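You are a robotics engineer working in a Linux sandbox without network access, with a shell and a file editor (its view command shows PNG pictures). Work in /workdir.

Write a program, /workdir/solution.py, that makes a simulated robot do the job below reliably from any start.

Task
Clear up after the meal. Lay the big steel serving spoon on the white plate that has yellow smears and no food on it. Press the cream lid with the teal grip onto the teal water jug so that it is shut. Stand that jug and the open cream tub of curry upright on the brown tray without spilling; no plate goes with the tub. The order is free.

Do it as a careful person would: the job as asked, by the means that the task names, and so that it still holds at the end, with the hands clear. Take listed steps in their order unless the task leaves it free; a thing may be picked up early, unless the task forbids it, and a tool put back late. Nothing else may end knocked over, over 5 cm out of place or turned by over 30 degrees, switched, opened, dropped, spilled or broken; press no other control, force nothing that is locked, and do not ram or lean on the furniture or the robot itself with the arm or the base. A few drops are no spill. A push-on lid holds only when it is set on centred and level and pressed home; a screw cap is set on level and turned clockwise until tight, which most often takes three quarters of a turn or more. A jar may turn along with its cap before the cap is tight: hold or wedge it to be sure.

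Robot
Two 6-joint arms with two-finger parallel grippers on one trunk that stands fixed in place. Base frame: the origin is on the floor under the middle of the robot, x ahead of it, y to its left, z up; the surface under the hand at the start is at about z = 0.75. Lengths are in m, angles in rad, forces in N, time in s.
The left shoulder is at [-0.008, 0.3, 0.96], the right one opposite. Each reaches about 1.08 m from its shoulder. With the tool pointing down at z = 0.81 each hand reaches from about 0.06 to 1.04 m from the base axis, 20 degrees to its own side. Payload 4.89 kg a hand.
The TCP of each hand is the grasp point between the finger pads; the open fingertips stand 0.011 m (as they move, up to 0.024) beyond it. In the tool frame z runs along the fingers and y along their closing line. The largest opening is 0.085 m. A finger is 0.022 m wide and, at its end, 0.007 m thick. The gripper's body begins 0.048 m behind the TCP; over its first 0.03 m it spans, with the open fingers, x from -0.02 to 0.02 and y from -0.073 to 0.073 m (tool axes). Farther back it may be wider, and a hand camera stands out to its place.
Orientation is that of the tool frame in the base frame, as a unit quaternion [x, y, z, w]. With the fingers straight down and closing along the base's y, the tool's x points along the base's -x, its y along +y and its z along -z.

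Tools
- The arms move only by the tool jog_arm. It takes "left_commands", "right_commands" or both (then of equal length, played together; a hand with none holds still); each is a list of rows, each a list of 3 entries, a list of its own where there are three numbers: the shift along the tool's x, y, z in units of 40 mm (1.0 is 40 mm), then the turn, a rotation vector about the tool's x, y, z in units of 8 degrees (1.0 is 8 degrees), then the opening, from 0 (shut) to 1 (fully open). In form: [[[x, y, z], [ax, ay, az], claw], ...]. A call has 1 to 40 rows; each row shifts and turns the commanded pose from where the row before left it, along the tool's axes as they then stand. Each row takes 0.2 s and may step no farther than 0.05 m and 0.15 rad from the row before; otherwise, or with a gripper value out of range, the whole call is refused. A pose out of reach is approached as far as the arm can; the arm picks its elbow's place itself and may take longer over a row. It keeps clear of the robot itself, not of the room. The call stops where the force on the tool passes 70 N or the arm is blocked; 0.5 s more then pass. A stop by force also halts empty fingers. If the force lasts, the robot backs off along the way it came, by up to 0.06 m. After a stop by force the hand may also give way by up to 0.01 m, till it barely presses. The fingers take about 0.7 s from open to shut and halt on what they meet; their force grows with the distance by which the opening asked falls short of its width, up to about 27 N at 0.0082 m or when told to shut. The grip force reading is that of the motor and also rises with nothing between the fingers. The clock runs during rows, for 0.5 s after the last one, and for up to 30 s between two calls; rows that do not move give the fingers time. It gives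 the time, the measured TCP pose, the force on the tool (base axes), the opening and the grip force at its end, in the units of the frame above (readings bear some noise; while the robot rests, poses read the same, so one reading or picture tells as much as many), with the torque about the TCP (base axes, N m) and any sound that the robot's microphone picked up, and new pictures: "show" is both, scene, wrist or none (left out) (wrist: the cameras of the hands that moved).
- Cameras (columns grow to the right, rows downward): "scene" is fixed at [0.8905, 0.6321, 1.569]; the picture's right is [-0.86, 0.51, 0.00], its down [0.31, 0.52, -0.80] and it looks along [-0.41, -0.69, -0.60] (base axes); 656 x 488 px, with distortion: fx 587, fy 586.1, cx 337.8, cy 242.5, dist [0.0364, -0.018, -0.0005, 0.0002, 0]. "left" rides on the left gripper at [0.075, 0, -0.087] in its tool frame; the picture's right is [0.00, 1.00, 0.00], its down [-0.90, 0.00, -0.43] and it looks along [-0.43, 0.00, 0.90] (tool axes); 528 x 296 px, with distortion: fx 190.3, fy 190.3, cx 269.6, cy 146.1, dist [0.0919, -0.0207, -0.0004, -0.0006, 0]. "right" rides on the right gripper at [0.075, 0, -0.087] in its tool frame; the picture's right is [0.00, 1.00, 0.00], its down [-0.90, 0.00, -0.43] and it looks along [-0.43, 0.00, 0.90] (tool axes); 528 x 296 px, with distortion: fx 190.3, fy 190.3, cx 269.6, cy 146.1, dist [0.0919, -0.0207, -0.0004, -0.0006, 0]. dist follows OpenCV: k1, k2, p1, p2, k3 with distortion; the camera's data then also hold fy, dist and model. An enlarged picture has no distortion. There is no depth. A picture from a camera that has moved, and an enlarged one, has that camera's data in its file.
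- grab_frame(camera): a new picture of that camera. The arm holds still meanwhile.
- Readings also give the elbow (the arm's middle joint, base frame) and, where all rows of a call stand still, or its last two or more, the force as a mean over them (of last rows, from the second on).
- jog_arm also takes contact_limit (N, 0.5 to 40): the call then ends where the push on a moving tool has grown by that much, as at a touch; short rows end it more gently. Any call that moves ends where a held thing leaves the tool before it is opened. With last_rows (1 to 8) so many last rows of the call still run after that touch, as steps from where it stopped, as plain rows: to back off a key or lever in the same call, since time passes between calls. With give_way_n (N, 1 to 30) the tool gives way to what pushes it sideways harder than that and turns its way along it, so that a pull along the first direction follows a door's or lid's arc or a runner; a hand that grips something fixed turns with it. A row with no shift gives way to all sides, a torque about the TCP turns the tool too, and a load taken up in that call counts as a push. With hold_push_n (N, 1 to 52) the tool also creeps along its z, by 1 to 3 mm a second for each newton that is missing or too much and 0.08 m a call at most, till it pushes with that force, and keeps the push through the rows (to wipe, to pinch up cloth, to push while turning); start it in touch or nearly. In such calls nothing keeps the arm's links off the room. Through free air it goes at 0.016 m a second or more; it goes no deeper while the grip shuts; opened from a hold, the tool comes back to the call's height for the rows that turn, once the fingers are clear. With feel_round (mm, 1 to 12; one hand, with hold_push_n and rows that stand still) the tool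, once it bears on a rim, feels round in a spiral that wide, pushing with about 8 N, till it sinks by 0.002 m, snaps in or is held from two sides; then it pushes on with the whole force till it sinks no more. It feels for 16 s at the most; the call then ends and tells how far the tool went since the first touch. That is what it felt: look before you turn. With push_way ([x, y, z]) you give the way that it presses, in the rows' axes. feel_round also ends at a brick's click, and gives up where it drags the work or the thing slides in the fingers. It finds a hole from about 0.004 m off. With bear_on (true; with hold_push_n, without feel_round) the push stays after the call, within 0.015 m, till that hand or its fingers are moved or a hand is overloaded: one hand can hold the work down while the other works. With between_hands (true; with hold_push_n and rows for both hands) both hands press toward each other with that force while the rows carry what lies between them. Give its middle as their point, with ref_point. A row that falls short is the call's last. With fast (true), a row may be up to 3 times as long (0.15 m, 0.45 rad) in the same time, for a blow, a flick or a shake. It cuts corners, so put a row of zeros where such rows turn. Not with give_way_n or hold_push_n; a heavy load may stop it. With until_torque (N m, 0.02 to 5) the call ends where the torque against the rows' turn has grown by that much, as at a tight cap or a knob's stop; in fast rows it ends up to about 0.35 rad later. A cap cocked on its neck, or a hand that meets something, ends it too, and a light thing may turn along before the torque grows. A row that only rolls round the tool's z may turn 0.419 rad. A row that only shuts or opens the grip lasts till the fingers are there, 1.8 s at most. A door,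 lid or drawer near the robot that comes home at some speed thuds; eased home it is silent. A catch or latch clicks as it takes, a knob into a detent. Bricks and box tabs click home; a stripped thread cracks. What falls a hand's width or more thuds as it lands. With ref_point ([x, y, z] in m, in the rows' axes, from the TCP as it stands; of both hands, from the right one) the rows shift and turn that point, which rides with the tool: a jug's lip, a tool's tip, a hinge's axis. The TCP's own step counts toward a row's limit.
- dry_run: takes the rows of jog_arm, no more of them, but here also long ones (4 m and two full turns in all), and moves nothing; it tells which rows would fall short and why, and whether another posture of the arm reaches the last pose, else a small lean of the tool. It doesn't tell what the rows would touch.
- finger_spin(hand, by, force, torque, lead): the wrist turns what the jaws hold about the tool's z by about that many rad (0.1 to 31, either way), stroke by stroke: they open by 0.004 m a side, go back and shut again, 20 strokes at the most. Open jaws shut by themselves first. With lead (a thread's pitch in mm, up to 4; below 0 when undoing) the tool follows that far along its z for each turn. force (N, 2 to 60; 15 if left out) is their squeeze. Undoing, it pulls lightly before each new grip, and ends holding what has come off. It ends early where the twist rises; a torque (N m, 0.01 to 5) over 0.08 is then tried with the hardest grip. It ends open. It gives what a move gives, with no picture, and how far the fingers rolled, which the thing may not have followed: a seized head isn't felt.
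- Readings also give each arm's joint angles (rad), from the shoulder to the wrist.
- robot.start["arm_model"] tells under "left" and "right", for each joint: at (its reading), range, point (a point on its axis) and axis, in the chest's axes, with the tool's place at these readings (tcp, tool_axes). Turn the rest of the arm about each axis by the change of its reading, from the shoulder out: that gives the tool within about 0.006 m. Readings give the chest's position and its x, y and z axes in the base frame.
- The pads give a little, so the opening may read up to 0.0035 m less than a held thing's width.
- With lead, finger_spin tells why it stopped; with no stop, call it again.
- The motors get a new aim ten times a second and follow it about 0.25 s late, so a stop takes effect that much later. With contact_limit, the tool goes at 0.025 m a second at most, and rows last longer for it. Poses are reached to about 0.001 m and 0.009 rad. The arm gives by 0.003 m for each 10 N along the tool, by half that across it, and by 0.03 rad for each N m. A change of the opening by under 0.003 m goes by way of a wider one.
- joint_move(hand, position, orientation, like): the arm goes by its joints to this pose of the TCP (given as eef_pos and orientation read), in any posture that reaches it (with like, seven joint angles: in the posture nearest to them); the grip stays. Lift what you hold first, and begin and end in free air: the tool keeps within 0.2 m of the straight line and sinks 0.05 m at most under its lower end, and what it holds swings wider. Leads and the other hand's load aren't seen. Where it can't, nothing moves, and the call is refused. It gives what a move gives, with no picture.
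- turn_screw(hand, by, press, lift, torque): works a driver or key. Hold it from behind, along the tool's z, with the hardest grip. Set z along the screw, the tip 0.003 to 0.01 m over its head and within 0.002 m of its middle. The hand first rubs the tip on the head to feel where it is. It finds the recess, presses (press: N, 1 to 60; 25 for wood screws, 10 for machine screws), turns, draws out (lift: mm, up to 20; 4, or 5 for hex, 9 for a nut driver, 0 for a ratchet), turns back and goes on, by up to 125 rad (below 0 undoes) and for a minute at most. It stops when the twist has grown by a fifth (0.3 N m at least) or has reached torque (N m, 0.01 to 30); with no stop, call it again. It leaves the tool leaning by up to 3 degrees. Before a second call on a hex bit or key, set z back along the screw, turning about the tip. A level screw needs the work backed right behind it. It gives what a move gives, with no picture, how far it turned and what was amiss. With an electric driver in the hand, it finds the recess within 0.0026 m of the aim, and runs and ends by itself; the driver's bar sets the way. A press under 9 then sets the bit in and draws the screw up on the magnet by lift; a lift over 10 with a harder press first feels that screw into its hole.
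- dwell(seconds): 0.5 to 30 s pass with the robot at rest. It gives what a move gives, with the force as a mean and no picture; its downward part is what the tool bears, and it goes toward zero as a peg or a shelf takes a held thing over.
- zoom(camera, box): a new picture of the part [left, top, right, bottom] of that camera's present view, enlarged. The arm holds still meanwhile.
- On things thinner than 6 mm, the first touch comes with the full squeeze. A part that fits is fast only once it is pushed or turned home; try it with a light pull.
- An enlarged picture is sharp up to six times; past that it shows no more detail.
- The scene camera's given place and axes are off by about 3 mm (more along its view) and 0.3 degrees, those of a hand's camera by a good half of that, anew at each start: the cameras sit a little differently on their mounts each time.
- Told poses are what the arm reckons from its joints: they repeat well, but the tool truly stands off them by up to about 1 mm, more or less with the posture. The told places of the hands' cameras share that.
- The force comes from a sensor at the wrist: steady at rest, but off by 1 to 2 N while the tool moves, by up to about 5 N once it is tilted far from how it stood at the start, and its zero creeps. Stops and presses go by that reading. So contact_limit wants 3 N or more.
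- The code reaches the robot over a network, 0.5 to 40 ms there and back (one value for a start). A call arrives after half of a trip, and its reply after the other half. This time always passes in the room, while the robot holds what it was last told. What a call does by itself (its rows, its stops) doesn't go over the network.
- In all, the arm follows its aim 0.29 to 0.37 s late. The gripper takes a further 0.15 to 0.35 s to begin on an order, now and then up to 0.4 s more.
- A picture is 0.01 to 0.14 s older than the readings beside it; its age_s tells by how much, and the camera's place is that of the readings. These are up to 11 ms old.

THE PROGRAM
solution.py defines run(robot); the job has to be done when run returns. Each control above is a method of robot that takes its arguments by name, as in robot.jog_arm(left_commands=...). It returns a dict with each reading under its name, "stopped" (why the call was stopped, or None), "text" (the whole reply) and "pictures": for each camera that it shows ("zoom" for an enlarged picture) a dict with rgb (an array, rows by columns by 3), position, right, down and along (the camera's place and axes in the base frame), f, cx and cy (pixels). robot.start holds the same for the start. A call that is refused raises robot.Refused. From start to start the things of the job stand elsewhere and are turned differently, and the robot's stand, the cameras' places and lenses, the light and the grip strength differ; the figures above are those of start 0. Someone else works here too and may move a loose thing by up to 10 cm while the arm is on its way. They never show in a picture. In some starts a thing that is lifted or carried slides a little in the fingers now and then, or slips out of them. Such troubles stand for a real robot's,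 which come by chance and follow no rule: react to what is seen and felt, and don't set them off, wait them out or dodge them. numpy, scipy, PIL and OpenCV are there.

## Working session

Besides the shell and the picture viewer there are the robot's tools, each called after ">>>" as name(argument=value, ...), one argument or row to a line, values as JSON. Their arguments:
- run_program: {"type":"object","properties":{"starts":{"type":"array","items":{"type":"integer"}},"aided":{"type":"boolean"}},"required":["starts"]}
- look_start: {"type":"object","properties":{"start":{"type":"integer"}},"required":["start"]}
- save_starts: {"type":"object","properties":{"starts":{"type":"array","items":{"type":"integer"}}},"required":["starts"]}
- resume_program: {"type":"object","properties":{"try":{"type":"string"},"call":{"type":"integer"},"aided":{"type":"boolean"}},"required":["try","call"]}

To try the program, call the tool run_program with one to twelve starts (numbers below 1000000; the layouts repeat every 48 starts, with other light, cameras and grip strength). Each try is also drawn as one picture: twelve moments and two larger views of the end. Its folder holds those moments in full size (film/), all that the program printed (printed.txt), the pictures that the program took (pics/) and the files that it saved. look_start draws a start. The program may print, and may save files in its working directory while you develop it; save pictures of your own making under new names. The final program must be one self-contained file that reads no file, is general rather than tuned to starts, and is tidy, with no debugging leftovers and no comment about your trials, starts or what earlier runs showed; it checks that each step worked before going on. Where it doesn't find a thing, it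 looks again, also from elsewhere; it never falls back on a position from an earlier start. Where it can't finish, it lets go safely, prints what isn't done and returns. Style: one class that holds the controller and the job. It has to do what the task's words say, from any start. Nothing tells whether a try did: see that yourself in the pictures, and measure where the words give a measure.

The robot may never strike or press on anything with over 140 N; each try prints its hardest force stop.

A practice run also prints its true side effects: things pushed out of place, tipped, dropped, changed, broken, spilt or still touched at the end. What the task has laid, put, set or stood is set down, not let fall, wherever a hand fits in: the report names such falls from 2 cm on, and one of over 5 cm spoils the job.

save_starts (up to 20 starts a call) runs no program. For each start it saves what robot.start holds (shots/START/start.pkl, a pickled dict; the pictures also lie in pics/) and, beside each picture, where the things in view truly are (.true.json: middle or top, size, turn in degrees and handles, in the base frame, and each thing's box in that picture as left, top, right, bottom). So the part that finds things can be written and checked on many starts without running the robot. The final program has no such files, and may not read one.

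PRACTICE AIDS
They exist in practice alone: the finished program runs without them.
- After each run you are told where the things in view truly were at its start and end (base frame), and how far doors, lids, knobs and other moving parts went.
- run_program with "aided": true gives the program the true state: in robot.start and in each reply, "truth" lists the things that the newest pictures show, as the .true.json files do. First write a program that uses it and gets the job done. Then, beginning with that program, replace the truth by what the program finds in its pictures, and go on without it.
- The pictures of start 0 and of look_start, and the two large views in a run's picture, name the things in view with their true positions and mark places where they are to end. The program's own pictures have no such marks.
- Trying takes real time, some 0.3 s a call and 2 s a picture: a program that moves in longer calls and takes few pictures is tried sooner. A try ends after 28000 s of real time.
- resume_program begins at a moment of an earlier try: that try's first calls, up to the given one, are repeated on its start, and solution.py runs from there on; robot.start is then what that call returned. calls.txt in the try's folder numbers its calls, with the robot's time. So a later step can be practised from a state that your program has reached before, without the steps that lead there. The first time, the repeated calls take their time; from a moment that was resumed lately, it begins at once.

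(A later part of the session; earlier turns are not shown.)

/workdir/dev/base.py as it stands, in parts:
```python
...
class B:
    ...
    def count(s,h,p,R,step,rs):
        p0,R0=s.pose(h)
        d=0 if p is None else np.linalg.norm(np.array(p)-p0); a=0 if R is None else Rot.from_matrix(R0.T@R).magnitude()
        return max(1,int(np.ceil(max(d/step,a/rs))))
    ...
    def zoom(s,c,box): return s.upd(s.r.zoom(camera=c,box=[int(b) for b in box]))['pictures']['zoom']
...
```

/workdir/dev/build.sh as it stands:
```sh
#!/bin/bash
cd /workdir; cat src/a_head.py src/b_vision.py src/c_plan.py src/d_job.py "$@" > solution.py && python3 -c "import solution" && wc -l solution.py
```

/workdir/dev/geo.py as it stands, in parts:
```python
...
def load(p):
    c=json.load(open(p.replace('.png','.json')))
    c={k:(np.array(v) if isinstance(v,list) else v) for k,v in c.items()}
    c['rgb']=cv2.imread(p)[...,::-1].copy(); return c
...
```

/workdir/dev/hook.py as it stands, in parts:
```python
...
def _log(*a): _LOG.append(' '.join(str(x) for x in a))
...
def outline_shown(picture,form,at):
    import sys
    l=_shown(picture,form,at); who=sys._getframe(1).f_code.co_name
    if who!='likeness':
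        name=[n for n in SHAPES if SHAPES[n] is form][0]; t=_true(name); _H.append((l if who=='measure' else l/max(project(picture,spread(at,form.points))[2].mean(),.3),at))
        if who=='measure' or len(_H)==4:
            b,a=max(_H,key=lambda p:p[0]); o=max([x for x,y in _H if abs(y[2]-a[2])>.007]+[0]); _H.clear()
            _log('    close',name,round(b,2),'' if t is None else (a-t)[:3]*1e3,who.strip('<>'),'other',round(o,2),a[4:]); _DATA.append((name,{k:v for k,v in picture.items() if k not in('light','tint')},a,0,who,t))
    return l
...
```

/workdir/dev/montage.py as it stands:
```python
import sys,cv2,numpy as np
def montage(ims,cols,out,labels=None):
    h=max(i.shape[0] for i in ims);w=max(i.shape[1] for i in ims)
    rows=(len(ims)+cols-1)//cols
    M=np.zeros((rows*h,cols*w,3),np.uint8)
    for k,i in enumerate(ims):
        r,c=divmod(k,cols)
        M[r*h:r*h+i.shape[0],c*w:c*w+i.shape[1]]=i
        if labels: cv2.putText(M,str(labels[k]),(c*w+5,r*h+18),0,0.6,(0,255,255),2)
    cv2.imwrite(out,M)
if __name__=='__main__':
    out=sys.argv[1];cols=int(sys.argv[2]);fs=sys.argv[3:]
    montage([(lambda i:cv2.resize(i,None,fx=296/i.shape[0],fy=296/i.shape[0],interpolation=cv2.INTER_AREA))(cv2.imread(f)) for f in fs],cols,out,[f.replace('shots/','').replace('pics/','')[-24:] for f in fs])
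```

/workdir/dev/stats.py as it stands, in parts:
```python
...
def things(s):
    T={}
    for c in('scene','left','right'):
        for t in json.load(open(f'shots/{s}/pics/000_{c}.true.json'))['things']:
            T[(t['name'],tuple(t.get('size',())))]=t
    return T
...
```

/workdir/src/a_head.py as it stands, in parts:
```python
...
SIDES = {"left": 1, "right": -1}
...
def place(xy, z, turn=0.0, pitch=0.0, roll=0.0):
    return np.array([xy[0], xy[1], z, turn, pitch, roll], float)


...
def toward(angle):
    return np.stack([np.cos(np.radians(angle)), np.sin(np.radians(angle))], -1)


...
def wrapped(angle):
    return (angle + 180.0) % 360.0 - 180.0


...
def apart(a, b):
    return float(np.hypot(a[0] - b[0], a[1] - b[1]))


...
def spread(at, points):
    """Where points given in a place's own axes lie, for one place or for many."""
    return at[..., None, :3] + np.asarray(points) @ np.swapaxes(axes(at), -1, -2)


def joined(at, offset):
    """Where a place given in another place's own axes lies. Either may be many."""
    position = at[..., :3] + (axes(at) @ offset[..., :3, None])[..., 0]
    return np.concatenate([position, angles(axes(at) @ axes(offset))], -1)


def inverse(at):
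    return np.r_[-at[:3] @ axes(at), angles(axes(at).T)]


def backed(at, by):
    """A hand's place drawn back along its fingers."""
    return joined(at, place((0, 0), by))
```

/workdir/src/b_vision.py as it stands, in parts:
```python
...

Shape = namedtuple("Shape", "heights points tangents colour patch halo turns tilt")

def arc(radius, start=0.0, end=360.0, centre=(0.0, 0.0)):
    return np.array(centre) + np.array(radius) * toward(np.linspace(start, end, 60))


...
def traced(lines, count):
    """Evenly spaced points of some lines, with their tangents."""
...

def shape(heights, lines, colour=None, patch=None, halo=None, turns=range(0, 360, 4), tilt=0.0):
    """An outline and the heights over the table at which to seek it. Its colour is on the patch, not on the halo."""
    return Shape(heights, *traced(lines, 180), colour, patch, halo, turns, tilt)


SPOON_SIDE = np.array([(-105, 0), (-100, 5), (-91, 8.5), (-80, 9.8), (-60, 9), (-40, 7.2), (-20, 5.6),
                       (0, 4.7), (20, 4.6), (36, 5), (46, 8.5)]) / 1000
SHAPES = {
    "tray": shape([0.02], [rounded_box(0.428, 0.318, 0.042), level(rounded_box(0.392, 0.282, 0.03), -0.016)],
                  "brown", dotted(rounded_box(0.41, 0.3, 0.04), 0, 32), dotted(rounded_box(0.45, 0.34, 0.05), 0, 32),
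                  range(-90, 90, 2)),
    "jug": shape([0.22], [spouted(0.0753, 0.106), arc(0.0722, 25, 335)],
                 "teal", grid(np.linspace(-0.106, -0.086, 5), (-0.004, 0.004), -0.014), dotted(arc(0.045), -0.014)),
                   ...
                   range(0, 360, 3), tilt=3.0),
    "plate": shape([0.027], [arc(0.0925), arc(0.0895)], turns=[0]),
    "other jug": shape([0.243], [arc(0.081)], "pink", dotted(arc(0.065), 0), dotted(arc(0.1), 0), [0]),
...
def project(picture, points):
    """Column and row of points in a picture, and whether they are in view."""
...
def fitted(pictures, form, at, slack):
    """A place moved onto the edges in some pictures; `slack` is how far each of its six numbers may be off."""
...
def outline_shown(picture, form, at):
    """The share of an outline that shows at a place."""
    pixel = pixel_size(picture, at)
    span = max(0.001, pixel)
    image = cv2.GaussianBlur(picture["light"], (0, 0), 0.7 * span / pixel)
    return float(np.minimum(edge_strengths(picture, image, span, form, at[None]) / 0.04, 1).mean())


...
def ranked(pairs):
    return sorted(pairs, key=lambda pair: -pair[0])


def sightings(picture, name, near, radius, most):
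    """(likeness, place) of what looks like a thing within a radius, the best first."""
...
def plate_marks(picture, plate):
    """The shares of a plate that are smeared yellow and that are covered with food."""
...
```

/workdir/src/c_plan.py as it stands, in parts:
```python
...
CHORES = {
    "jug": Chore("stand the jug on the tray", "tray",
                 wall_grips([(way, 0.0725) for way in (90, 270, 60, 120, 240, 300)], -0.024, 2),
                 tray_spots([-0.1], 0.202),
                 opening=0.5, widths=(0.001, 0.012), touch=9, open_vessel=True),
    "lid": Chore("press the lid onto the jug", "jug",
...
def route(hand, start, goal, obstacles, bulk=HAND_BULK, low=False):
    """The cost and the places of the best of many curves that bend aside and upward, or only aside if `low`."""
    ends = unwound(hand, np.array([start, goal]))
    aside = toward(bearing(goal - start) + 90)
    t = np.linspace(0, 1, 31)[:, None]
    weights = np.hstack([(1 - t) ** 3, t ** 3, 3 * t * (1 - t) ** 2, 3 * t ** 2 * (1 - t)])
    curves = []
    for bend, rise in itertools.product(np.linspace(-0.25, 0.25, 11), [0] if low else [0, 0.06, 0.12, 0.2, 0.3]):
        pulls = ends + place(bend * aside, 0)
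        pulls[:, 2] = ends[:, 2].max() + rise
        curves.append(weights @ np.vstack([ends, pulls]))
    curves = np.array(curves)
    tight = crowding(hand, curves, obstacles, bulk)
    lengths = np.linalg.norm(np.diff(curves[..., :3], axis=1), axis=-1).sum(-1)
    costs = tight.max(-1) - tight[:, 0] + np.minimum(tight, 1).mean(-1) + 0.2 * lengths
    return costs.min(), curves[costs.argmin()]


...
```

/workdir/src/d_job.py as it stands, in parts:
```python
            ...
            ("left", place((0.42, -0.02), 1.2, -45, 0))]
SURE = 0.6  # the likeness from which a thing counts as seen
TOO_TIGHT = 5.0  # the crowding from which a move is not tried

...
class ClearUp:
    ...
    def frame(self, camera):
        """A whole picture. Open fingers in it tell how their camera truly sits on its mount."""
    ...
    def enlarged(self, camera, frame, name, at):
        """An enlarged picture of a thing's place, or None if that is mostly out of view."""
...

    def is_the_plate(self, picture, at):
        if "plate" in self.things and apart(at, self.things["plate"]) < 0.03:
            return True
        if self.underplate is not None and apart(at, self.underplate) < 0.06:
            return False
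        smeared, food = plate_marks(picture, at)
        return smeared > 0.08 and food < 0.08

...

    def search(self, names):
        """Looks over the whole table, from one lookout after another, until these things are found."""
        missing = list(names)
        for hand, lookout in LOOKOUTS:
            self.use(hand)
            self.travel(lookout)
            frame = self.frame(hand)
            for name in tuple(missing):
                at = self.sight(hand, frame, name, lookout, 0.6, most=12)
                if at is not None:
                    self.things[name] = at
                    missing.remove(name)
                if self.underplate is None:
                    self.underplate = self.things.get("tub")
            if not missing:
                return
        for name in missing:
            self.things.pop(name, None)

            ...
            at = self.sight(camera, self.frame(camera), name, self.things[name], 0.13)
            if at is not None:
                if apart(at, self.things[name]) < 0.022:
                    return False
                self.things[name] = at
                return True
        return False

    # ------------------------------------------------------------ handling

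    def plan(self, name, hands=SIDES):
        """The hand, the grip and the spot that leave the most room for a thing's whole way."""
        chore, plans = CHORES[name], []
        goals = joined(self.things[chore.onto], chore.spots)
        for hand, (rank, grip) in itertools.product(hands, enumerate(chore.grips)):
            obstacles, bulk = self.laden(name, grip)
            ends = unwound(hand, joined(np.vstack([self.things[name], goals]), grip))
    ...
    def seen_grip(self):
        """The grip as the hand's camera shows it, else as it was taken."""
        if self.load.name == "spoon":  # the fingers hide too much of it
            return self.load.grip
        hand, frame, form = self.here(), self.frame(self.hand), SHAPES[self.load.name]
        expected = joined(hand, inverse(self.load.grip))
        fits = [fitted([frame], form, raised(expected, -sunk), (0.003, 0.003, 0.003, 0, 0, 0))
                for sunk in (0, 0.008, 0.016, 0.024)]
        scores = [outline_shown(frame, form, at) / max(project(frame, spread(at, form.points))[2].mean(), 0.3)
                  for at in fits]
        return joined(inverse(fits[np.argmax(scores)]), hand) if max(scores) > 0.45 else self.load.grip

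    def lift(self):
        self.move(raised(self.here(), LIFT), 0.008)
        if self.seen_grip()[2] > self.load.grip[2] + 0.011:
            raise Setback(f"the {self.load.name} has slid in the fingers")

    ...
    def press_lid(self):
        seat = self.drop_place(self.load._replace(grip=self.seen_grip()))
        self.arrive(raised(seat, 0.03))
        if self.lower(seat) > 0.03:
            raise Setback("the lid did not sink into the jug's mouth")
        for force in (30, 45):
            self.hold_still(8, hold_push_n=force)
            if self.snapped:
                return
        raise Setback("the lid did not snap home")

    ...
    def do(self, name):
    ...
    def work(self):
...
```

View /workdir/view/m.png

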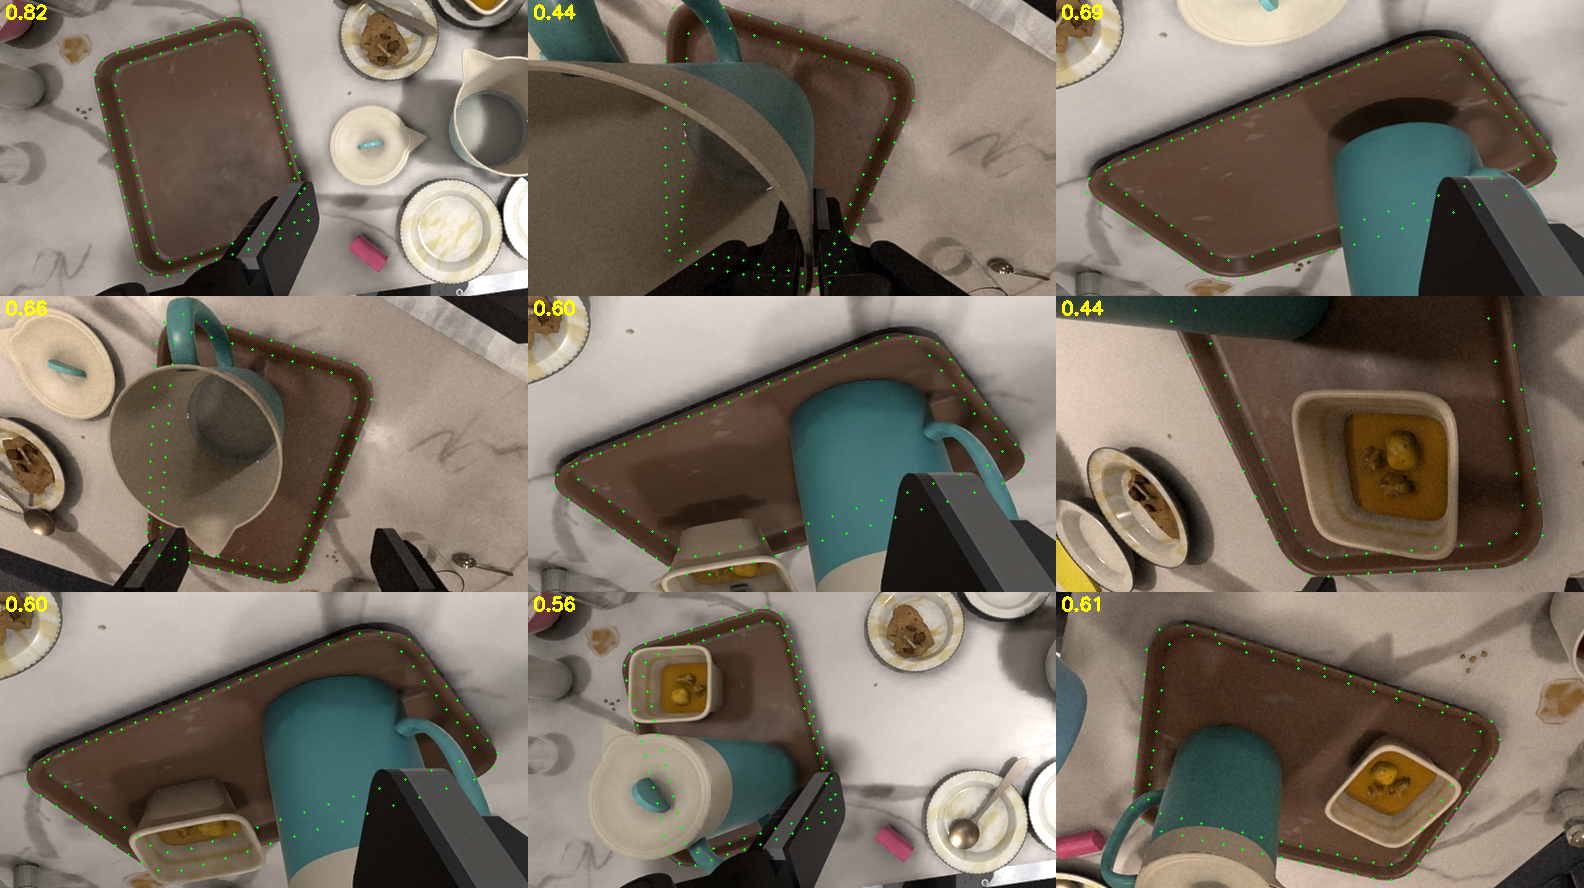

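```bash
cd /workdir && cat > dev/ed.py <<'EOF'
V,P,J,H='/workdir/src/b_vision.py','/workdir/src/c_plan.py','/workdir/src/d_job.py','/workdir/dev/hook.py'
def sub(f,a,b):
    s=open(f).read(); assert s.count(a)==1,(f,a,s.count(a)); open(f,'w').write(s.replace(a,b))
def between(f,a,b,new):
    s=open(f).read(); i=s.index(a); j=s.index(b,i); open(f,'w').write(s[:i]+new+s[j:])
EOF
cd dev; python3 - <<'EOF'
from ed import *
sub(V,'halo turns tilt")','halo turns tilt sure")')
between(V,'def shape(','SPOON_SIDE =','''def shape(heights, lines, colour=None, patch=None, halo=None, turns=range(0, 360, 4), tilt=0.0, sure=0.6):
    """An outline and the heights over the table at which to seek it.

    Its colour is on the patch and not on the halo. It counts as seen from a likeness of `sure`.
    """
    return Shape(heights, *traced(lines, 180), colour, patch, halo, turns, tilt, sure)


''')
sub(V,'range(-90, 90, 2)),','range(-90, 90, 2), sure=0.52),')
sub(V,'arc(0.0895)], turns=[0]),','arc(0.0895)], turns=[0], sure=0.55),')
sub(J,'SURE = 0.6  # the likeness from which a thing counts as seen\n','EXPECTED = 0.12  # added to the likeness of a thing that is seen where it was\n')
between(J,'    def is_the_plate(','    def search(','''    def is_as_before(self, name, at):
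        if name not in self.things:
            return False
        folds = {"plate": 0, "tub": 2, "tray": 2}.get(name, 1)
        return apart(at, self.things[name]) < 0.025 and abs(wrapped(folds * (at - self.things[name])[3])) < 15

    def is_the_plate(self, picture, at):
        if self.is_as_before("plate", at):
            return True
        if self.underplate is not None and apart(at, self.underplate) < 0.06:
            return False
        smeared, food = plate_marks(picture, at)
        return smeared > 0.08 and food < 0.08

    def sight(self, camera, frame, name, near, radius, most=3):
        """The place of a thing within a radius, borne out by an enlarged picture, or None."""
        best, top, tried = None, SHAPES[name].sure, []
        for hint, rough in sightings(frame, name, near, radius, most):
            if hint < 0.3 or top > 0.75:
                break
            if any(apart(rough, other) < 0.025 for other in tried):
                continue
            tried.append(rough)
            picture = self.enlarged(camera, frame, name, rough)
            for score, at in sightings(picture, name, rough, 0.03, 2) if picture else []:
                score += EXPECTED * self.is_as_before(name, at)
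                if score > top and (name != "plate" or self.is_the_plate(picture, at)):
                    best, top, self.close_up = at, score, picture
        return best

''')
between(J,'        self.things[name] = at\n        return apart(at, before)','    # ------------------------------------------------------------ handling','''        unmoved, self.things[name] = self.is_as_before(name, at), at
        return unmoved

    def has_moved(self, name):
        """Whether the first camera that sees a thing sees it away from its place, which is then renewed."""
        for camera in sorted(SIDES, key=lambda hand: hand != self.hand):
            at = self.sight(camera, self.frame(camera), name, self.things[name], 0.13)
            if at is not None:
                if self.is_as_before(name, at):
                    return False
                self.things[name] = at
                return True
        return False

''')
between(J,'        expected = joined(hand, inverse(self.load.grip))','    def lift(','''        found = [(0.42, self.load.grip)]
        for slid in (0, 0.008, 0.016, 0.024):
            guess = joined(backed(hand, -slid), inverse(self.load.grip))
            at = fitted([frame], form, guess, (0.002, 0.002, 0.002, 0, 0, 0))
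            in_view = max(project(frame, spread(at, form.points))[2].mean(), 0.3)
            found.append((outline_shown(frame, form, at) / in_view - 12 * apart(at, guess), joined(inverse(at), hand)))
        return ranked(found)[0][1]

''')
sub(P,'''    for bend, rise in itertools.product(np.linspace(-0.25, 0.25, 11), [0] if low else [0, 0.06, 0.12, 0.2, 0.3]):''','''    for bend, rise in itertools.product(np.linspace(-0.25, 0.25, 11), [0] if low else [-0.2, 0, 0.06, 0.12, 0.2, 0.3]):''')
sub(P,'pulls[:, 2] = ends[:, 2].max() + rise','pulls[:, 2] = np.maximum(ends[:, 2], ends[:, 2].max() + rise)')
sub(H,"l/max(project(picture,spread(at,form.points))[2].mean(),.3),at)","l/max(project(picture,spread(at,form.points))[2].mean(),.3)-12*apart(at,sys._getframe(1).f_locals['guess']),at)")
EOF
cat > fake.py <<'EOF'

def _main(j):
    rng=np.random.default_rng(int(j.robot.start['pictures']['scene']['f']*1000))
    off,pitch,z=[(0.0,3,.0),(-.012,4,-.002),(-.024,6,-.004)][rng.integers(3)]
    CHORES['spoon']=CHORES['spoon']._replace(spots=np.array([place(off * toward(turn), z, turn, pitch) for turn in range(135, 226, 15)]))
    print('spoon off',off)
    done=set(); do=j.do; lift=j.lift
    def shift(n,d,turn):
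        s=place(d*toward(rng.uniform(0,360)),0,rng.uniform(-turn,turn)); j.things[n]=j.things[n]+s; _log('SETBACK fake',n,s[:4])
    def do2(name):
        if name not in done:
            done.add(name); shift(name,.1,25)
            if name!='lid': shift(CHORES[name].onto,.1 if name!='tub' else 0,10*(name=='jug'))
        return do(name)
    def lift2():
        lift()
        if j.load.name=='lid' and 'seat' not in done:
            done.add('seat'); shift('jug',rng.choice([.01,.03,.06,.1]),0)
    j.do=do2; j.lift=lift2
    j.work()
EOF
sed -i 's/if self.lower(seat) > 0.03:/if self.lower(seat) > 0.006:/' ../src/d_job.py
./build.sh dev/hook.py dev/fake.py
```

```text
985 solution.py
```

>>> run_program(
  starts=[48,51,55,60,61,66],
  aided=true,
)

```text
start 48: the program ran to its end; ended at 134 s after 90 calls; force stops 0; side effects: none; picture: runs/012_start48/film.png
truly, at the start (base frame, m): serving spoon middle [0.717, -0.157, 0.78], turned -125.0 degrees; curry plate middle [0.296, -0.217, 0.764], turned -50.0 degrees; water jug middle [0.46, -0.314, 0.859], turned 28.0 degrees; canteen tray middle [0.514, 0.174, 0.761], turned 179.0 degrees; food tub middle [0.749, -0.345, 0.788], turned -52.0 degrees; jug lid middle [0.551, -0.47, 0.997], turned 2.0 degrees; water jug middle [0.529, -0.471, 0.869], turned 2.0 degrees; toothpick holder middle [0.279, -0.061, 0.764], turned -46.0 degrees; jug lid middle [0.47, -0.106, 0.764], turned -90.0 degrees
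truly, at the end (base frame, m): serving spoon middle [0.317, -0.212, 0.775], turned 17.0 degrees; curry plate middle [0.296, -0.217, 0.764], turned -50.0 degrees; water jug middle [0.467, -0.335, 0.859], turned 33.0 degrees; canteen tray middle [0.514, 0.174, 0.761], turned 179.0 degrees; food tub middle [0.41, 0.141, 0.787], turned -46.0 degrees; jug lid middle [0.551, -0.47, 0.997], turned 2.0 degrees
spoon off -0.012
Setback: no hand has room to carry the jug.
Setback: no hand has room to carry the jug.
Setback: no hand has room to carry the jug.
Setback: no hand has room to carry the jug.
Setback: no hand has room to carry the jug.
Setback: the jug has to stand on the tray first.
Setback: the jug has to stand on the tray first.
Setback: the jug has to stand on the tray first.
Setback: the jug has to stand on the tray first.
Setback: the jug has to stand on the tray first.
Setback: no hand has room to carry the tub.
Setback: no hand has room to carry the tub.
Setback: no hand has room to carry the tub.
Setback: no hand has room to carry the tub.
Setback: no hand has room to carry the tub.
Setback: no hand has room to carry the jug.
Setback: no hand has room to carry the jug.
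Setback: no hand has room to carry the jug.
Setback: no hand has room to carry the jug.
Setback: no hand has room to carry the jug.
Setback: the jug has to stand on the tray first.
Setback: the jug has to stand on the tray first.
Setback: the jug has to stand on the tray first.
Setback: the jug has to stand on the tray first.
Setback: the jug has to stand on the tray first.
Not done: stand the jug on the tray; press the lid onto the jug.
t 134.4

start 51: the program ran to its end; ended at 236 s after 167 calls; force stops 0; side effects: none; picture: runs/012_start51/film.png
truly, at the start (base frame, m): serving spoon middle [0.717, -0.107, 0.78], turned -125.0 degrees; curry plate middle [0.296, -0.167, 0.764], turned -50.0 degrees; water jug middle [0.46, -0.264, 0.859], turned 28.0 degrees; canteen tray middle [0.568, 0.219, 0.761], turned 0.0 degrees; food tub middle [0.749, -0.295, 0.788], turned -52.0 degrees; jug lid middle [0.551, -0.42, 0.997], turned 2.0 degrees; water jug middle [0.529, -0.421, 0.869], turned 2.0 degrees; jug lid middle [0.47, -0.056, 0.764], turned -90.0 degrees; chicken scrap middle [0.63, -0.082, 0.765], turned -117.0 degrees; chicken bone middle [0.645, -0.089, 0.766], turned -142.0 degrees; yoghurt plate middle [0.296, -0.355, 0.764], turned -15.0 degrees; chicken scrap middle [0.651, -0.109, 0.767], turned -70.0 degrees; chicken scrap middle [0.672, -0.095, 0.765], turned -105.0 degrees; flatbread piece middle [0.665, -0.092, 0.758]; bread plate middle [0.675, -0.105, 0.764], turned -80.0 degrees; potato piece middle [0.726, -0.297, 0.777], turned -128.0 degrees
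truly, at the end (base frame, m): serving spoon middle [0.296, -0.17, 0.779], turned -46.0 degrees; curry plate middle [0.296, -0.167, 0.764], turned -50.0 degrees; water jug middle [0.459, 0.285, 0.863], turned 11.0 degrees; canteen tray middle [0.568, 0.219, 0.761], turned 0.0 degrees; food tub middle [0.671, 0.186, 0.787], turned -75.0 degrees; jug lid middle [0.551, -0.42, 0.997], turned 2.0 degrees
spoon off 0.0
Setback: the lid did not sink into the jug's mouth.
All done.
t 235.5

start 55: the program ran to its end; ended at 308 s after 188 calls; force stops 0; side effects: none; picture: runs/012_start55/film.png
truly, at the start (base frame, m): serving spoon middle [0.767, -0.057, 0.78], turned -125.0 degrees; curry plate middle [0.346, -0.117, 0.764], turned -50.0 degrees; water jug middle [0.51, -0.214, 0.859], turned 28.0 degrees; canteen tray middle [0.49, 0.31, 0.761], turned -168.0 degrees; food tub middle [0.799, -0.245, 0.788], turned -52.0 degrees; jug lid middle [0.601, -0.37, 0.997], turned 2.0 degrees; water jug middle [0.579, -0.371, 0.869], turned 2.0 degrees; yoghurt plate middle [0.346, -0.305, 0.764], turned -15.0 degrees; potato piece middle [0.776, -0.247, 0.777], turned -128.0 degrees
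truly, at the end (base frame, m): serving spoon middle [0.354, -0.126, 0.777], turned -45.0 degrees; curry plate middle [0.346, -0.117, 0.764], turned -50.0 degrees; water jug middle [0.386, 0.248, 0.863], turned 29.0 degrees; canteen tray middle [0.49, 0.31, 0.761], turned -168.0 degrees; food tub middle [0.574, 0.359, 0.787], turned -93.0 degrees
spoon off -0.012
Setback: the lid did not sink into the jug's mouth.
All done.
t 307.6

start 60: the program ran to its end; ended at 309 s after 202 calls; force stops 0; side effects: none; picture: runs/012_start60/film.png
truly, at the start (base frame, m): serving spoon middle [0.717, -0.057, 0.78], turned -125.0 degrees; curry plate middle [0.296, -0.117, 0.764], turned -50.0 degrees; water jug middle [0.46, -0.214, 0.859], turned 28.0 degrees; canteen tray middle [0.528, 0.301, 0.761], turned 1.0 degrees; food tub middle [0.749, -0.245, 0.788], turned -52.0 degrees; jug lid middle [0.551, -0.37, 0.997], turned 2.0 degrees; water jug middle [0.529, -0.371, 0.869], turned 2.0 degrees; potato piece middle [0.726, -0.247, 0.777], turned -128.0 degrees; chicken piece middle [0.756, -0.266, 0.776], turned -28.0 degrees
truly, at the end (base frame, m): serving spoon middle [0.315, -0.137, 0.774], turned -44.0 degrees; curry plate middle [0.296, -0.117, 0.764], turned -50.0 degrees; water jug middle [0.421, 0.244, 0.863], turned 36.0 degrees; canteen tray middle [0.528, 0.301, 0.761], turned 1.0 degrees; food tub middle [0.628, 0.255, 0.787], turned -74.0 degrees; jug lid middle [0.551, -0.37, 0.997], turned 2.0 degrees
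spoon off -0.024
Setback: stopped in row 13 (left hand): the arm was blocked (forearm on something outside); the commanded pose is now the measured one.
Setback: the lid did not sink into the jug's mouth.
All done.
t 309.2

start 61: the program ran to its end; ended at 316 s after 210 calls; force stops 0; side effects: none; picture: runs/012_start61/film.png
truly, at the start (base frame, m): serving spoon middle [0.767, -0.107, 0.78], turned -125.0 degrees; curry plate middle [0.346, -0.167, 0.764], turned -50.0 degrees; water jug middle [0.51, -0.264, 0.859], turned 28.0 degrees; canteen tray middle [0.632, 0.223, 0.761], turned 179.0 degrees; food tub middle [0.799, -0.295, 0.788], turned -52.0 degrees; jug lid middle [0.601, -0.42, 0.997], turned 2.0 degrees; water jug middle [0.579, -0.421, 0.869], turned 2.0 degrees; jug lid middle [0.52, -0.056, 0.764], turned -90.0 degrees; toothpick holder middle [0.329, -0.011, 0.764], turned -46.0 degrees; yoghurt plate middle [0.346, -0.355, 0.764], turned -15.0 degrees; holder cap middle [0.305, -0.034, 0.764], turned -49.0 degrees
truly, at the end (base frame, m): serving spoon middle [0.356, -0.18, 0.776], turned -48.0 degrees; curry plate middle [0.346, -0.167, 0.764], turned -50.0 degrees; water jug middle [0.523, 0.182, 0.863], turned 33.0 degrees; canteen tray middle [0.632, 0.223, 0.761], turned 179.0 degrees; food tub middle [0.729, 0.188, 0.787], turned -75.0 degrees; jug lid middle [0.601, -0.42, 0.997], turned 2.0 degrees
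spoon off -0.012
Setback: no hand has room to carry the lid.
Setback: no hand has room to carry the lid.
Setback: no hand has room to carry the lid.
Setback: no hand has room to carry the lid.
Setback: no hand has room to carry the lid.
Setback: no hand has room to carry the spoon.
Setback: no hand has room to carry the spoon.
Setback: no hand has room to carry the spoon.
Setback: no hand has room to carry the spoon.
Setback: no hand has room to carry the spoon.
Setback: the lid slipped out of the fingers.
Setback: stopped in row 12 (left hand): the arm was blocked (forearm on something outside); the commanded pose is now the measured one.
Setback: the lid did not sink into the jug's mouth.
All done.
t 315.6

start 66: the program ran to its end; ended at 268 s after 181 calls; force stops 0; side effects: none; picture: runs/012_start66/film.png
truly, at the start (base frame, m): serving spoon middle [0.717, -0.157, 0.78], turned -125.0 degrees; curry plate middle [0.296, -0.217, 0.764], turned -50.0 degrees; water jug middle [0.46, -0.314, 0.859], turned 28.0 degrees; canteen tray middle [0.593, 0.216, 0.761], turned -178.0 degrees; food tub middle [0.749, -0.345, 0.788], turned -52.0 degrees; jug lid middle [0.551, -0.47, 0.997], turned 2.0 degrees; water jug middle [0.529, -0.471, 0.869], turned 2.0 degrees; jug lid middle [0.47, -0.106, 0.764], turned -90.0 degrees; toothpick holder middle [0.279, -0.061, 0.764], turned -46.0 degrees; chicken scrap middle [0.63, -0.132, 0.765], turned -117.0 degrees; chicken bone middle [0.645, -0.139, 0.766], turned -142.0 degrees
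truly, at the end (base frame, m): serving spoon middle [0.303, -0.227, 0.777], turned -51.0 degrees; curry plate middle [0.296, -0.217, 0.764], turned -50.0 degrees; water jug middle [0.486, 0.176, 0.863], turned 4.0 degrees; canteen tray middle [0.593, 0.216, 0.761], turned -178.0 degrees; food tub middle [0.693, 0.255, 0.787], turned -88.0 degrees; jug lid middle [0.551, -0.47, 0.997], turned 2.0 degrees
spoon off -0.012
Setback: the lid did not sink into the jug's mouth.
Setback: no hand has room to carry the spoon.
Setback: no hand has room to carry the spoon.
Setback: no hand has room to carry the spoon.
Setback: no hand has room to carry the spoon.
Setback: no hand has room to carry the spoon.
All done.
t 268.1
```

```bash
cd /workdir && python3 dev/summ.py 012 | cut -c1-190; grep -A4 "^PRESS_LID" runs/012*/log.txt >/dev/null; for f in runs/012*/log.txt; do awk '/^PRESS_LID/{p=1} p&&/-> lower/{printf "%.4f ",$3;p=0} /^RELEASE|^SETBACK/{p=0}' $f; echo; done
```

```text
012_start48
   SETBACK fake jug [  0.093  -0.036   0.    -14.513]
   SETBACK fake tray [-0.098 -0.018  0.     2.183]
   SETBACK no hand has room to carry the jug
   SETBACK no hand has room to carry the jug
   SETBACK no hand has room to carry the jug
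   SETBACK no hand has room to carry the jug
   SETBACK no hand has room to carry the jug
   SETBACK fake lid [ 0.029  0.096  0.    -5.83 ]
   SETBACK the jug has to stand on the tray first
   SETBACK the jug has to stand on the tray first
   SETBACK the jug has to stand on the tray first
   SETBACK the jug has to stand on the tray first
   SETBACK the jug has to stand on the tray first
   SETBACK fake spoon [-0.072  0.07   0.    15.648]
012_start51
   SETBACK fake jug [ -0.05    0.087   0.    -21.486]
   SETBACK fake tray [-0.     0.1    0.     1.122]
     -> has_moved True
   SETBACK fake lid [-0.033  0.094  0.    16.383]
   SETBACK fake jug [-0.003  0.01   0.     0.   ]
   SETBACK the lid did not sink into the jug's mouth
   SETBACK fake spoon [-0.099  0.013  0.    17.687]
   SETBACK fake plate [-0.007  0.1    0.     0.   ]
     -> has_moved True
   SETBACK fake tub [-0.011 -0.099  0.    14.244]
   SETBACK fake tray [-0. -0.  0.  0.]
012_start55
   SETBACK fake jug [  0.099   0.017   0.    -19.422]
   SETBACK fake tray [ 0.079 -0.061  0.     2.667]
   SEARCH ['jug']
     -> has_moved True
   SETBACK fake lid [-0.063  0.078  0.     5.534]
   SETBACK fake jug [ 0.022 -0.02   0.     0.   ]
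   SETBACK the lid did not sink into the jug's mouth
   SETBACK fake spoon [0.038 0.093 0.    7.693]
   SETBACK fake plate [-0.1    0.005  0.     0.   ]
     -> has_moved True
   SETBACK fake tub [ 0.096  0.027  0.    18.172]
   SETBACK fake tray [0. 0. 0. 0.]
   SEARCH ['tub']
012_start60
   SETBACK fake jug [ -0.034   0.094   0.    -12.752]
   SETBACK fake tray [ 0.089 -0.046  0.    -1.704]
     -> has_moved True
   SETBACK fake lid [ -0.01  -0.1    0.   -19.68]
   SEARCH ['lid']
   SETBACK stopped in row 13 (left hand): the arm was blocked (forearm on something outside);
   SETBACK fake jug [-0.004  0.009  0.     0.   ]
   SETBACK the lid did not sink into the jug's mouth
   SETBACK fake spoon [ 0.1   -0.002  0.    17.268]
   SETBACK fake plate [-0.09   0.044  0.     0.   ]
     -> has_moved True
   SETBACK fake tub [ 0.08   0.06   0.    15.725]
   SETBACK fake tray [0. 0. 0. 0.]
   SEARCH ['tub']
012_start61
   SETBACK fake jug [-0.078 -0.063  0.     2.006]
   SETBACK fake tray [ 0.048 -0.088  0.     5.392]
     -> has_moved True
   SETBACK fake lid [  0.014   0.099   0.    -13.178]
   SETBACK no hand has room to carry the lid
   SETBACK no hand has room to carry the lid
   SETBACK no hand has room to carry the lid
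   SETBACK no hand has room to carry the lid
   SETBACK no hand has room to carry the lid
   SETBACK fake spoon [ 0.008 -0.1    0.    22.946]
   SETBACK fake plate [-0.097  0.024  0.     0.   ]
   SETBACK no hand has room to carry the spoon
   SETBACK no hand has room to carry the spoon
   SETBACK no hand has room to carry the spoon
012_start66
   SETBACK fake jug [-0.095  0.033  0.     3.395]
   SETBACK fake tray [ 0.098 -0.019  0.     5.533]
     -> has_moved True
   SETBACK fake lid [ 0.025  0.097  0.    -6.843]
   SEARCH ['lid']
   SETBACK fake jug [0.03  0.002 0.    0.   ]
   SETBACK the lid did not sink into the jug's mouth
   SETBACK fake spoon [ -0.032  -0.095   0.    -21.853]
   SETBACK fake plate [0.09  0.043 0.    0.   ]
   SETBACK no hand has room to carry the spoon
   SETBACK no hand has room to carry the spoon
   SETBACK no hand has room to carry the spoon
   SETBACK no hand has room to carry the spoon
   SETBACK no hand has room to carry the spoon
('jug', 'DO') 27 low [0.7  0.74 0.75 0.85] med 0.94 false [0.38 0.42] err [ 2.   2.2  5.6 34. ]
('jug', 'RELEASE') 5 low [0.89 0.91 0.92 0.93] med 0.92 false [] err [0.7 0.6 1.2 2.8]
('jug', 'SEARCH') 6 low [0.92 0.93 0.93 0.94] med 0.94 false [] err [1.8 1.7 2.  1.6]
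('lid', 'DO') 19 low [0.55 0.56 0.62 0.8 ] med 0.89 false [] err [ 2.   1.5  1.3 10.1]
('lid', 'RELEASE') 5 low [0.89 0.96 0.97 0.98] med 0.97 false [] err [1.6 0.7 2.4 0.6]
('lid', 'REVIEW') 9 low [0.77 0.78 0.84 0.85] med 0.86 false [] err [2.6 1.7 1.  0.5]
('lid', 'SEARCH') 6 low [0.99 0.99 0.99 0.99] med 0.99 false [] err [  1.8    1.2    0.77 270.09]
('other jug', 'SEARCH') 6 low [0.94 0.97 0.98 0.98] med 0.98 false [] err [1.1 4.8 0.  0. ]
('plate', 'HAS_MOVED') 15 low [0.49 0.53 0.58 0.59] med 0.73 false [0.45 0.49] err [1.6 2.9 2.2 0. ]
('plate', 'REVIEW') 9 low [0.79 0.79 0.8  0.89] med 0.89 false [] err [1.7 1.6 0.  0. ]
('plate', 'SEARCH') 6 low [0.85 0.9  0.91 0.92] med 0.92 false [] err [2.  1.5 0.  0. ]
('spoon', 'DO') 10 low [0.66 0.66 0.67 0.71] med 0.77 false [] err [ 2.   3.1 11.3  0.8]
('spoon', 'RELEASE') 6 low [0.75 0.8  0.8  0.81] med 0.8 false [] err [3.2 4.1 6.4 1.1]
('spoon', 'REVIEW') 9 low [0.7  0.71 0.8  0.8 ] med 0.82 false [] err [ 7.9  4.  16.   0.4]
('spoon', 'SEARCH') 7 low [0.62 0.7  0.71 0.76] med 0.76 false [0.47 0.5 ] err [10.1  7.5 16.   0.7]
('tray', 'HAS_MOVED') 26 low [0.31 0.32 0.32 0.36] med 0.58 false [0.46 0.48] err [ 5.5 14.8  2.7  0.4]
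('tray', 'REVIEW') 9 low [0.6  0.62 0.64 0.64] med 0.67 false [0.35 0.36] err [3.  4.6 0.  0.4]
('tray', 'SEARCH') 6 low [0.78 0.88 0.88 0.88] med 0.88 false [] err [2.1 5.7 0.  0.6]
('tub', 'DO') 16 low [0.52 0.58 0.58 0.6 ] med 0.92 false [] err [1.5 3.9 1.  0.9]
('tub', 'RELEASE') 6 low [0.99 0.99 0.99 0.99] med 0.99 false [] err [1.9 1.7 1.4 0.3]
('tub', 'REVIEW') 10 low [0.47 0.51 0.86 0.87] med 0.97 false [] err [2.5 3.2 1.  0.4]
('tub', 'SEARCH') 6 low [0.92 0.94 0.95 0.95] med 0.95 false [] err [2.1 4.6 1.  1.1]
('spoon', 'measure') 6 [0.65 0.66 0.69 0.7 ] [1.67 1.31 5.7 ]
('tub', 'measure') 6 [0.78 0.82 0.83 0.84] [1.32 1.3  1.45]
('tub', 'seen_grip') 6 [0.6  0.65 0.67 0.68] [3.03 6.32 3.15]
('jug', 'measure') 5 [0.75 0.76 0.78 0.79] [0.64 0.71 0.59]
('jug', 'seen_grip') 5 [0.75 0.78 0.79 0.79] [1.77 1.37 1.12]
('lid', 'measure') 13 [0.63 0.67 0.67 0.67] [1.57 1.45 1.68]
('lid', 'seen_grip') 20 [0.59 0.59 0.59 0.6 ] [1.36 1.33 3.01]
{'cost spoon': (0.1, 1.2), 'lower spoon': (4.1, 11.4), 'cost tub': (0.2, 7.7), 'lower tub': (-0.1, 6.6), 'cost jug': (0.1, 0.7), 'lower jug': (-0.2, 7.4), 'cost lid': (2.2, 3.3), 'lower lid'

0.0128 0.0006 
0.0118 0.0007 
0.0119 0.0008 
0.0107 0.0002 
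0.0120 0.0008 
```

```bash
cd /workdir && for r in 60 61; do grep -B9 -m1 "^SETBACK stopped" runs/012_start$r/log.txt | grep -v "see " | cut -c1-170; grep -B40 -m1 "^SETBACK stopped" runs/012_start$r/log.txt | grep PLAN | tail -1;  grep -A30 -m1 "^SETBACK stopped" runs/012_start$r/log.txt | grep "PLAN\|contact_limit\|MOVED" | cut -c1-170; done; python3 - <<'EOF'
import pickle,numpy as np
s=pickle.load(open('/workdir/shots/0/start.pkl','rb'))
print(s['arm_model']['left'])
EOF
```

```text
  t=97.7 l n=19  [0.4684, 0.0113, 0.9279] [-86.2, 0.0, -0.2] F [0.2, -0.6, 0.3] M [0.09, 0.02, 0.01] w 0.0851 
  t=98.5 l n=1  [0.4715, 0.0109, 0.9301] [-86.2, 0.0, -0.2] F [0.2, -0.7, -0.5] M [0.09, 0.03, -0.01] w 0.0851 
GRASP
  t=101.3 l n=3  [0.4706, 0.0127, 0.8493] [-86.1, -0.0, 0.2] F [0.1, -0.3, 0.3] M [0.03, 0.01, 0.01] w 0.0336 
    close lid 0.73 [ 0.533  1.445 -1.555] measure other 0 [-1.083 -0.525]
  t=102.5 l n=2  [0.4704, 0.0114, 0.8385] [-86.1, -0.0, 0.2] F [0.4, -0.1, 0.6] M [0.01, 0.06, 0.01] w 0.0336 
  t=106.6 l n=13 {'contact_limit': 3.5} [0.4765, 0.0058, 0.8019] [-86.2, -0.4, 0.7] F [0.0, 0.0, -0.1] M [0.0, -0.01, -0.01] w 0.0336 stopped in row 13 (left hand): the a
SETBACK stopped in row 13 (left hand): the arm was blocked (forearm on something outside); the commanded pose is now the measured one
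PLAN lid left 3.31 [0.    0.    0.014 4.    0.    0.   ] [0.    0.    0.004 0.    0.    0.   ]
PLAN lid right 2.32 [0.    0.    0.014 4.    0.    0.   ] [0.    0.    0.004 0.    0.    0.   ]
PLAN lid right 2.31 [0.    0.    0.014 4.    0.    0.   ] [0.    0.    0.004 0.    0.    0.   ]
  t=131.8 r n=12 {'contact_limit': 3.5} [0.4697, 0.0119, 0.78] [-86.3, 0.1, -0.2] F [0.0, 0.3, 0.7] M [-0.03, 0.01, 0.02] w 0.0339 
PLAN lid left 2.24 [0.    0.    0.014 4.    0.    0.   ] [0.    0.    0.004 0.    0.    0.   ]
  t=176.3 l n=19  [0.5199, -0.041, 0.976] [-85.9, 0.5, -0.3] F [0.5, -0.6, 0.5] M [0.08, 0.05, 0.02] w 0.0851 
GRASP
  t=178.8 l n=5  [0.5197, -0.04, 0.8503] [-84.9, -0.0, 0.2] F [0.4, -0.6, 0.6] M [0.07, 0.06, 0.02] w 0.0344 
    close lid 0.75 [-0.067  1.177 -1.677] measure other 0 [-1.676 -0.754]
  t=180.1 l n=2  [0.5197, -0.04, 0.8373] [-84.9, -0.0, 0.2] F [0.6, -1.0, 0.8] M [0.13, 0.08, 0.02] w 0.0344 
  t=184.1 l n=12 {'contact_limit': 3.5} [0.5242, -0.0442, 0.8064] [-85.1, -0.8, 1.0] F [0.3, -0.5, 0.3] M [0.08, 0.05, -0.01] w 0.0344 stopped in row 12 (left hand): the 
SETBACK stopped in row 12 (left hand): the arm was blocked (forearm on something outside); the commanded pose is now the measured one
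PLAN lid left 2.24 [0.    0.    0.014 4.    0.    0.   ] [0.    0.    0.004 0.    0.    0.   ]
PLAN lid right 2.4 [0.    0.    0.014 4.    0.    0.   ] [0.    0.    0.004 0.    0.    0.   ]
PLAN lid right 2.4 [0.    0.    0.014 4.    0.    0.   ] [0.    0.    0.004 0.    0.    0.   ]
  t=210.7 r n=12 {'contact_limit': 3.5} [0.5198, -0.0415, 0.7796] [-84.6, 0.0, -0.2] F [-1.0, -0.5, 0.6] M [0.08, -0.14, 0.02] w 0.0336 
{'at': [0.51958, 0.14765, 0.0, 1.51879, 1.66644, 1.57045, 0.51889], 'range': [[-2.96706, 2.96706], [-1.65806, 1.95477], [0.0, 0.0], [0.03491, 2.86234], [-1.15192, 4.76475], [-2.96706, 2.96706], [-3.05433, 3.05433]], 'point': [[0.06, 0.42, 0.0], [-0.0085, 0.3002, 0.0], [-0.0085, 0.3002, 0.0], [0.1108, 0.3829, 0.4204], [0.4495, 0.1891, 0.3829], [0.3865, 0.0789, 0.3829], [0.4733, 0.0292, 0.2829]], 'axis': [[0.0, 0.0, -1.0], [0.4965, 0.868, 0.0], [0.0, 0.0, 0.0], [0.4965, 0.868, 0.0], [-0.4965, -0.868, 0.0], [0.8681, -0.4965, -0.0001], [0.0002, 0.0002, 1.0]], 'slides': [False, False, False, False, False, False, False], 'tcp': [0.4732, 0.0292, 0.1408], 'tool_axes': [[-1.0, 0.0006, 0.0002], [0.0006, 1.0, -0.0002], [-0.0002, -0.0002, -1.0]]}
```

```bash
cd /workdir && grep -n "106\.\|102\.5" runs/012_start60/calls.txt | cut -c1-200; cat > solution.py <<'EOF'
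import cv2
def run(robot):
    print(robot.start['text'])
    cv2.imwrite('z.png', robot.grab_frame(camera='scene')['pictures']['scene']['rgb'][...,::-1])
    cv2.imwrite('z2.png', robot.zoom(camera='right',box=[150,100,400,296])['pictures']['zoom']['rgb'][...,::-1])
EOF
```

```text
67:67 102.5 s jog_arm
68:68 106.6 s jog_arm
```

>>> resume_program(
  try="012_start60",
  call=68,
)

```text
start 60: the program ran to its end; ended at 107 s after 2 calls; force stops 0; side effects: none; picture: runs/013_start60/film.png
truly, at the start (base frame, m): serving spoon middle [0.717, -0.057, 0.78], turned -125.0 degrees; curry plate middle [0.296, -0.117, 0.764], turned -50.0 degrees; water jug middle [0.46, -0.214, 0.859], turned 28.0 degrees; canteen tray middle [0.528, 0.301, 0.761], turned 1.0 degrees; food tub middle [0.749, -0.245, 0.788], turned -52.0 degrees; jug lid middle [0.551, -0.37, 0.997], turned 2.0 degrees; water jug middle [0.529, -0.371, 0.869], turned 2.0 degrees; potato piece middle [0.726, -0.247, 0.777], turned -128.0 degrees; chicken piece middle [0.756, -0.266, 0.776], turned -28.0 degrees
truly, at the end (base frame, m): serving spoon middle [0.717, -0.057, 0.78], turned -125.0 degrees; curry plate middle [0.296, -0.117, 0.764], turned -50.0 degrees; water jug middle [0.421, 0.244, 0.863], turned 36.0 degrees; canteen tray middle [0.528, 0.301, 0.761], turned 1.0 degrees; food tub middle [0.749, -0.245, 0.788], turned -52.0 degrees; jug lid middle [0.47, -0.006, 0.764], turned -90.0 degrees; chicken scrap middle [0.63, -0.032, 0.765], turned -117.0 degrees; chicken bone middle [0.645, -0.039, 0.766], turned -142.0 degrees; chicken scrap middle [0.651, -0.059, 0.767], turned -70.0 degrees; flatbread piece middle [0.665, -0.042, 0.758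]; toothpick holder middle [0.279, 0.039, 0.764], turned -46.0 degrees; chicken scrap middle [0.672, -0.045, 0.765], turned -105.0 degrees; bread plate middle [0.675, -0.055, 0.764], turned -80.0 degrees; holder cap middle [0.255, 0.016, 0.764], turned -49.0 degrees; potato piece middle [0.726, -0.247, 0.777], turned -128.0 degrees; yoghurt plate middle [0.296, -0.305, 0.764], turned -15.0 degrees
time: 106.6
left_eef_pos: [0.4762, 0.0058, 0.802]
left_orientation: [0.683, 0.73, 0.002, 0.007]
left_force: [0.0, 0.0, -0.1]
left_moment: [0.0, -0.01, -0.01]
left_gripper_width: 0.0336
left_gripper_force: 0.1
left_joint angles: [0.553, 0.503, 0.0, 1.901, 2.417, 1.573, -0.949]
left_elbow: [0.2299, 0.3061, 1.3319]
right_eef_pos: [0.3601, -0.6206, 1.3]
right_orientation: [-0.502, 0.837, 0.114, 0.184]
right_force: [-0.1, 0.6, -0.3]
right_moment: [-0.03, 0.02, -0.02]
right_gripper_width: 0.0851
right_gripper_force: 0.0
right_joint angles: [-1.21, -0.202, 0.0, 1.318, 0.813, 1.251, -2.339]
right_elbow: [0.0361, -0.3378, 1.3758]
left joints allow a turn about the tool's z of: [2.094, -4.014]
the left forearm leant on something, up to 80 N
chest position: [-0.0, 0.0, 0.9599]
chest axes: [[1.0, 0.0, 0.0], [0.0, 1.0, 0.0], [0.0, 0.0, 1.0]]
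hardest press of base, trunk or arm so far: 79 N
stops so far: 1
stopped in row 13 (left hand): the arm was blocked (forearm on something outside); the commanded pose is now the measured one
```

```bash
cd /workdir && d=$(ls -d runs/013*); python3 -c "
import sys; sys.path.insert(0,'dev')
import cv2,numpy as np
from montage import montage
montage([np.clip(cv2.imread('$d/'+f)*1.5,0,255).astype('uint8') for f in('z.png','z2.png')],2,'view/m.png')"
```

```text
(no output)
```

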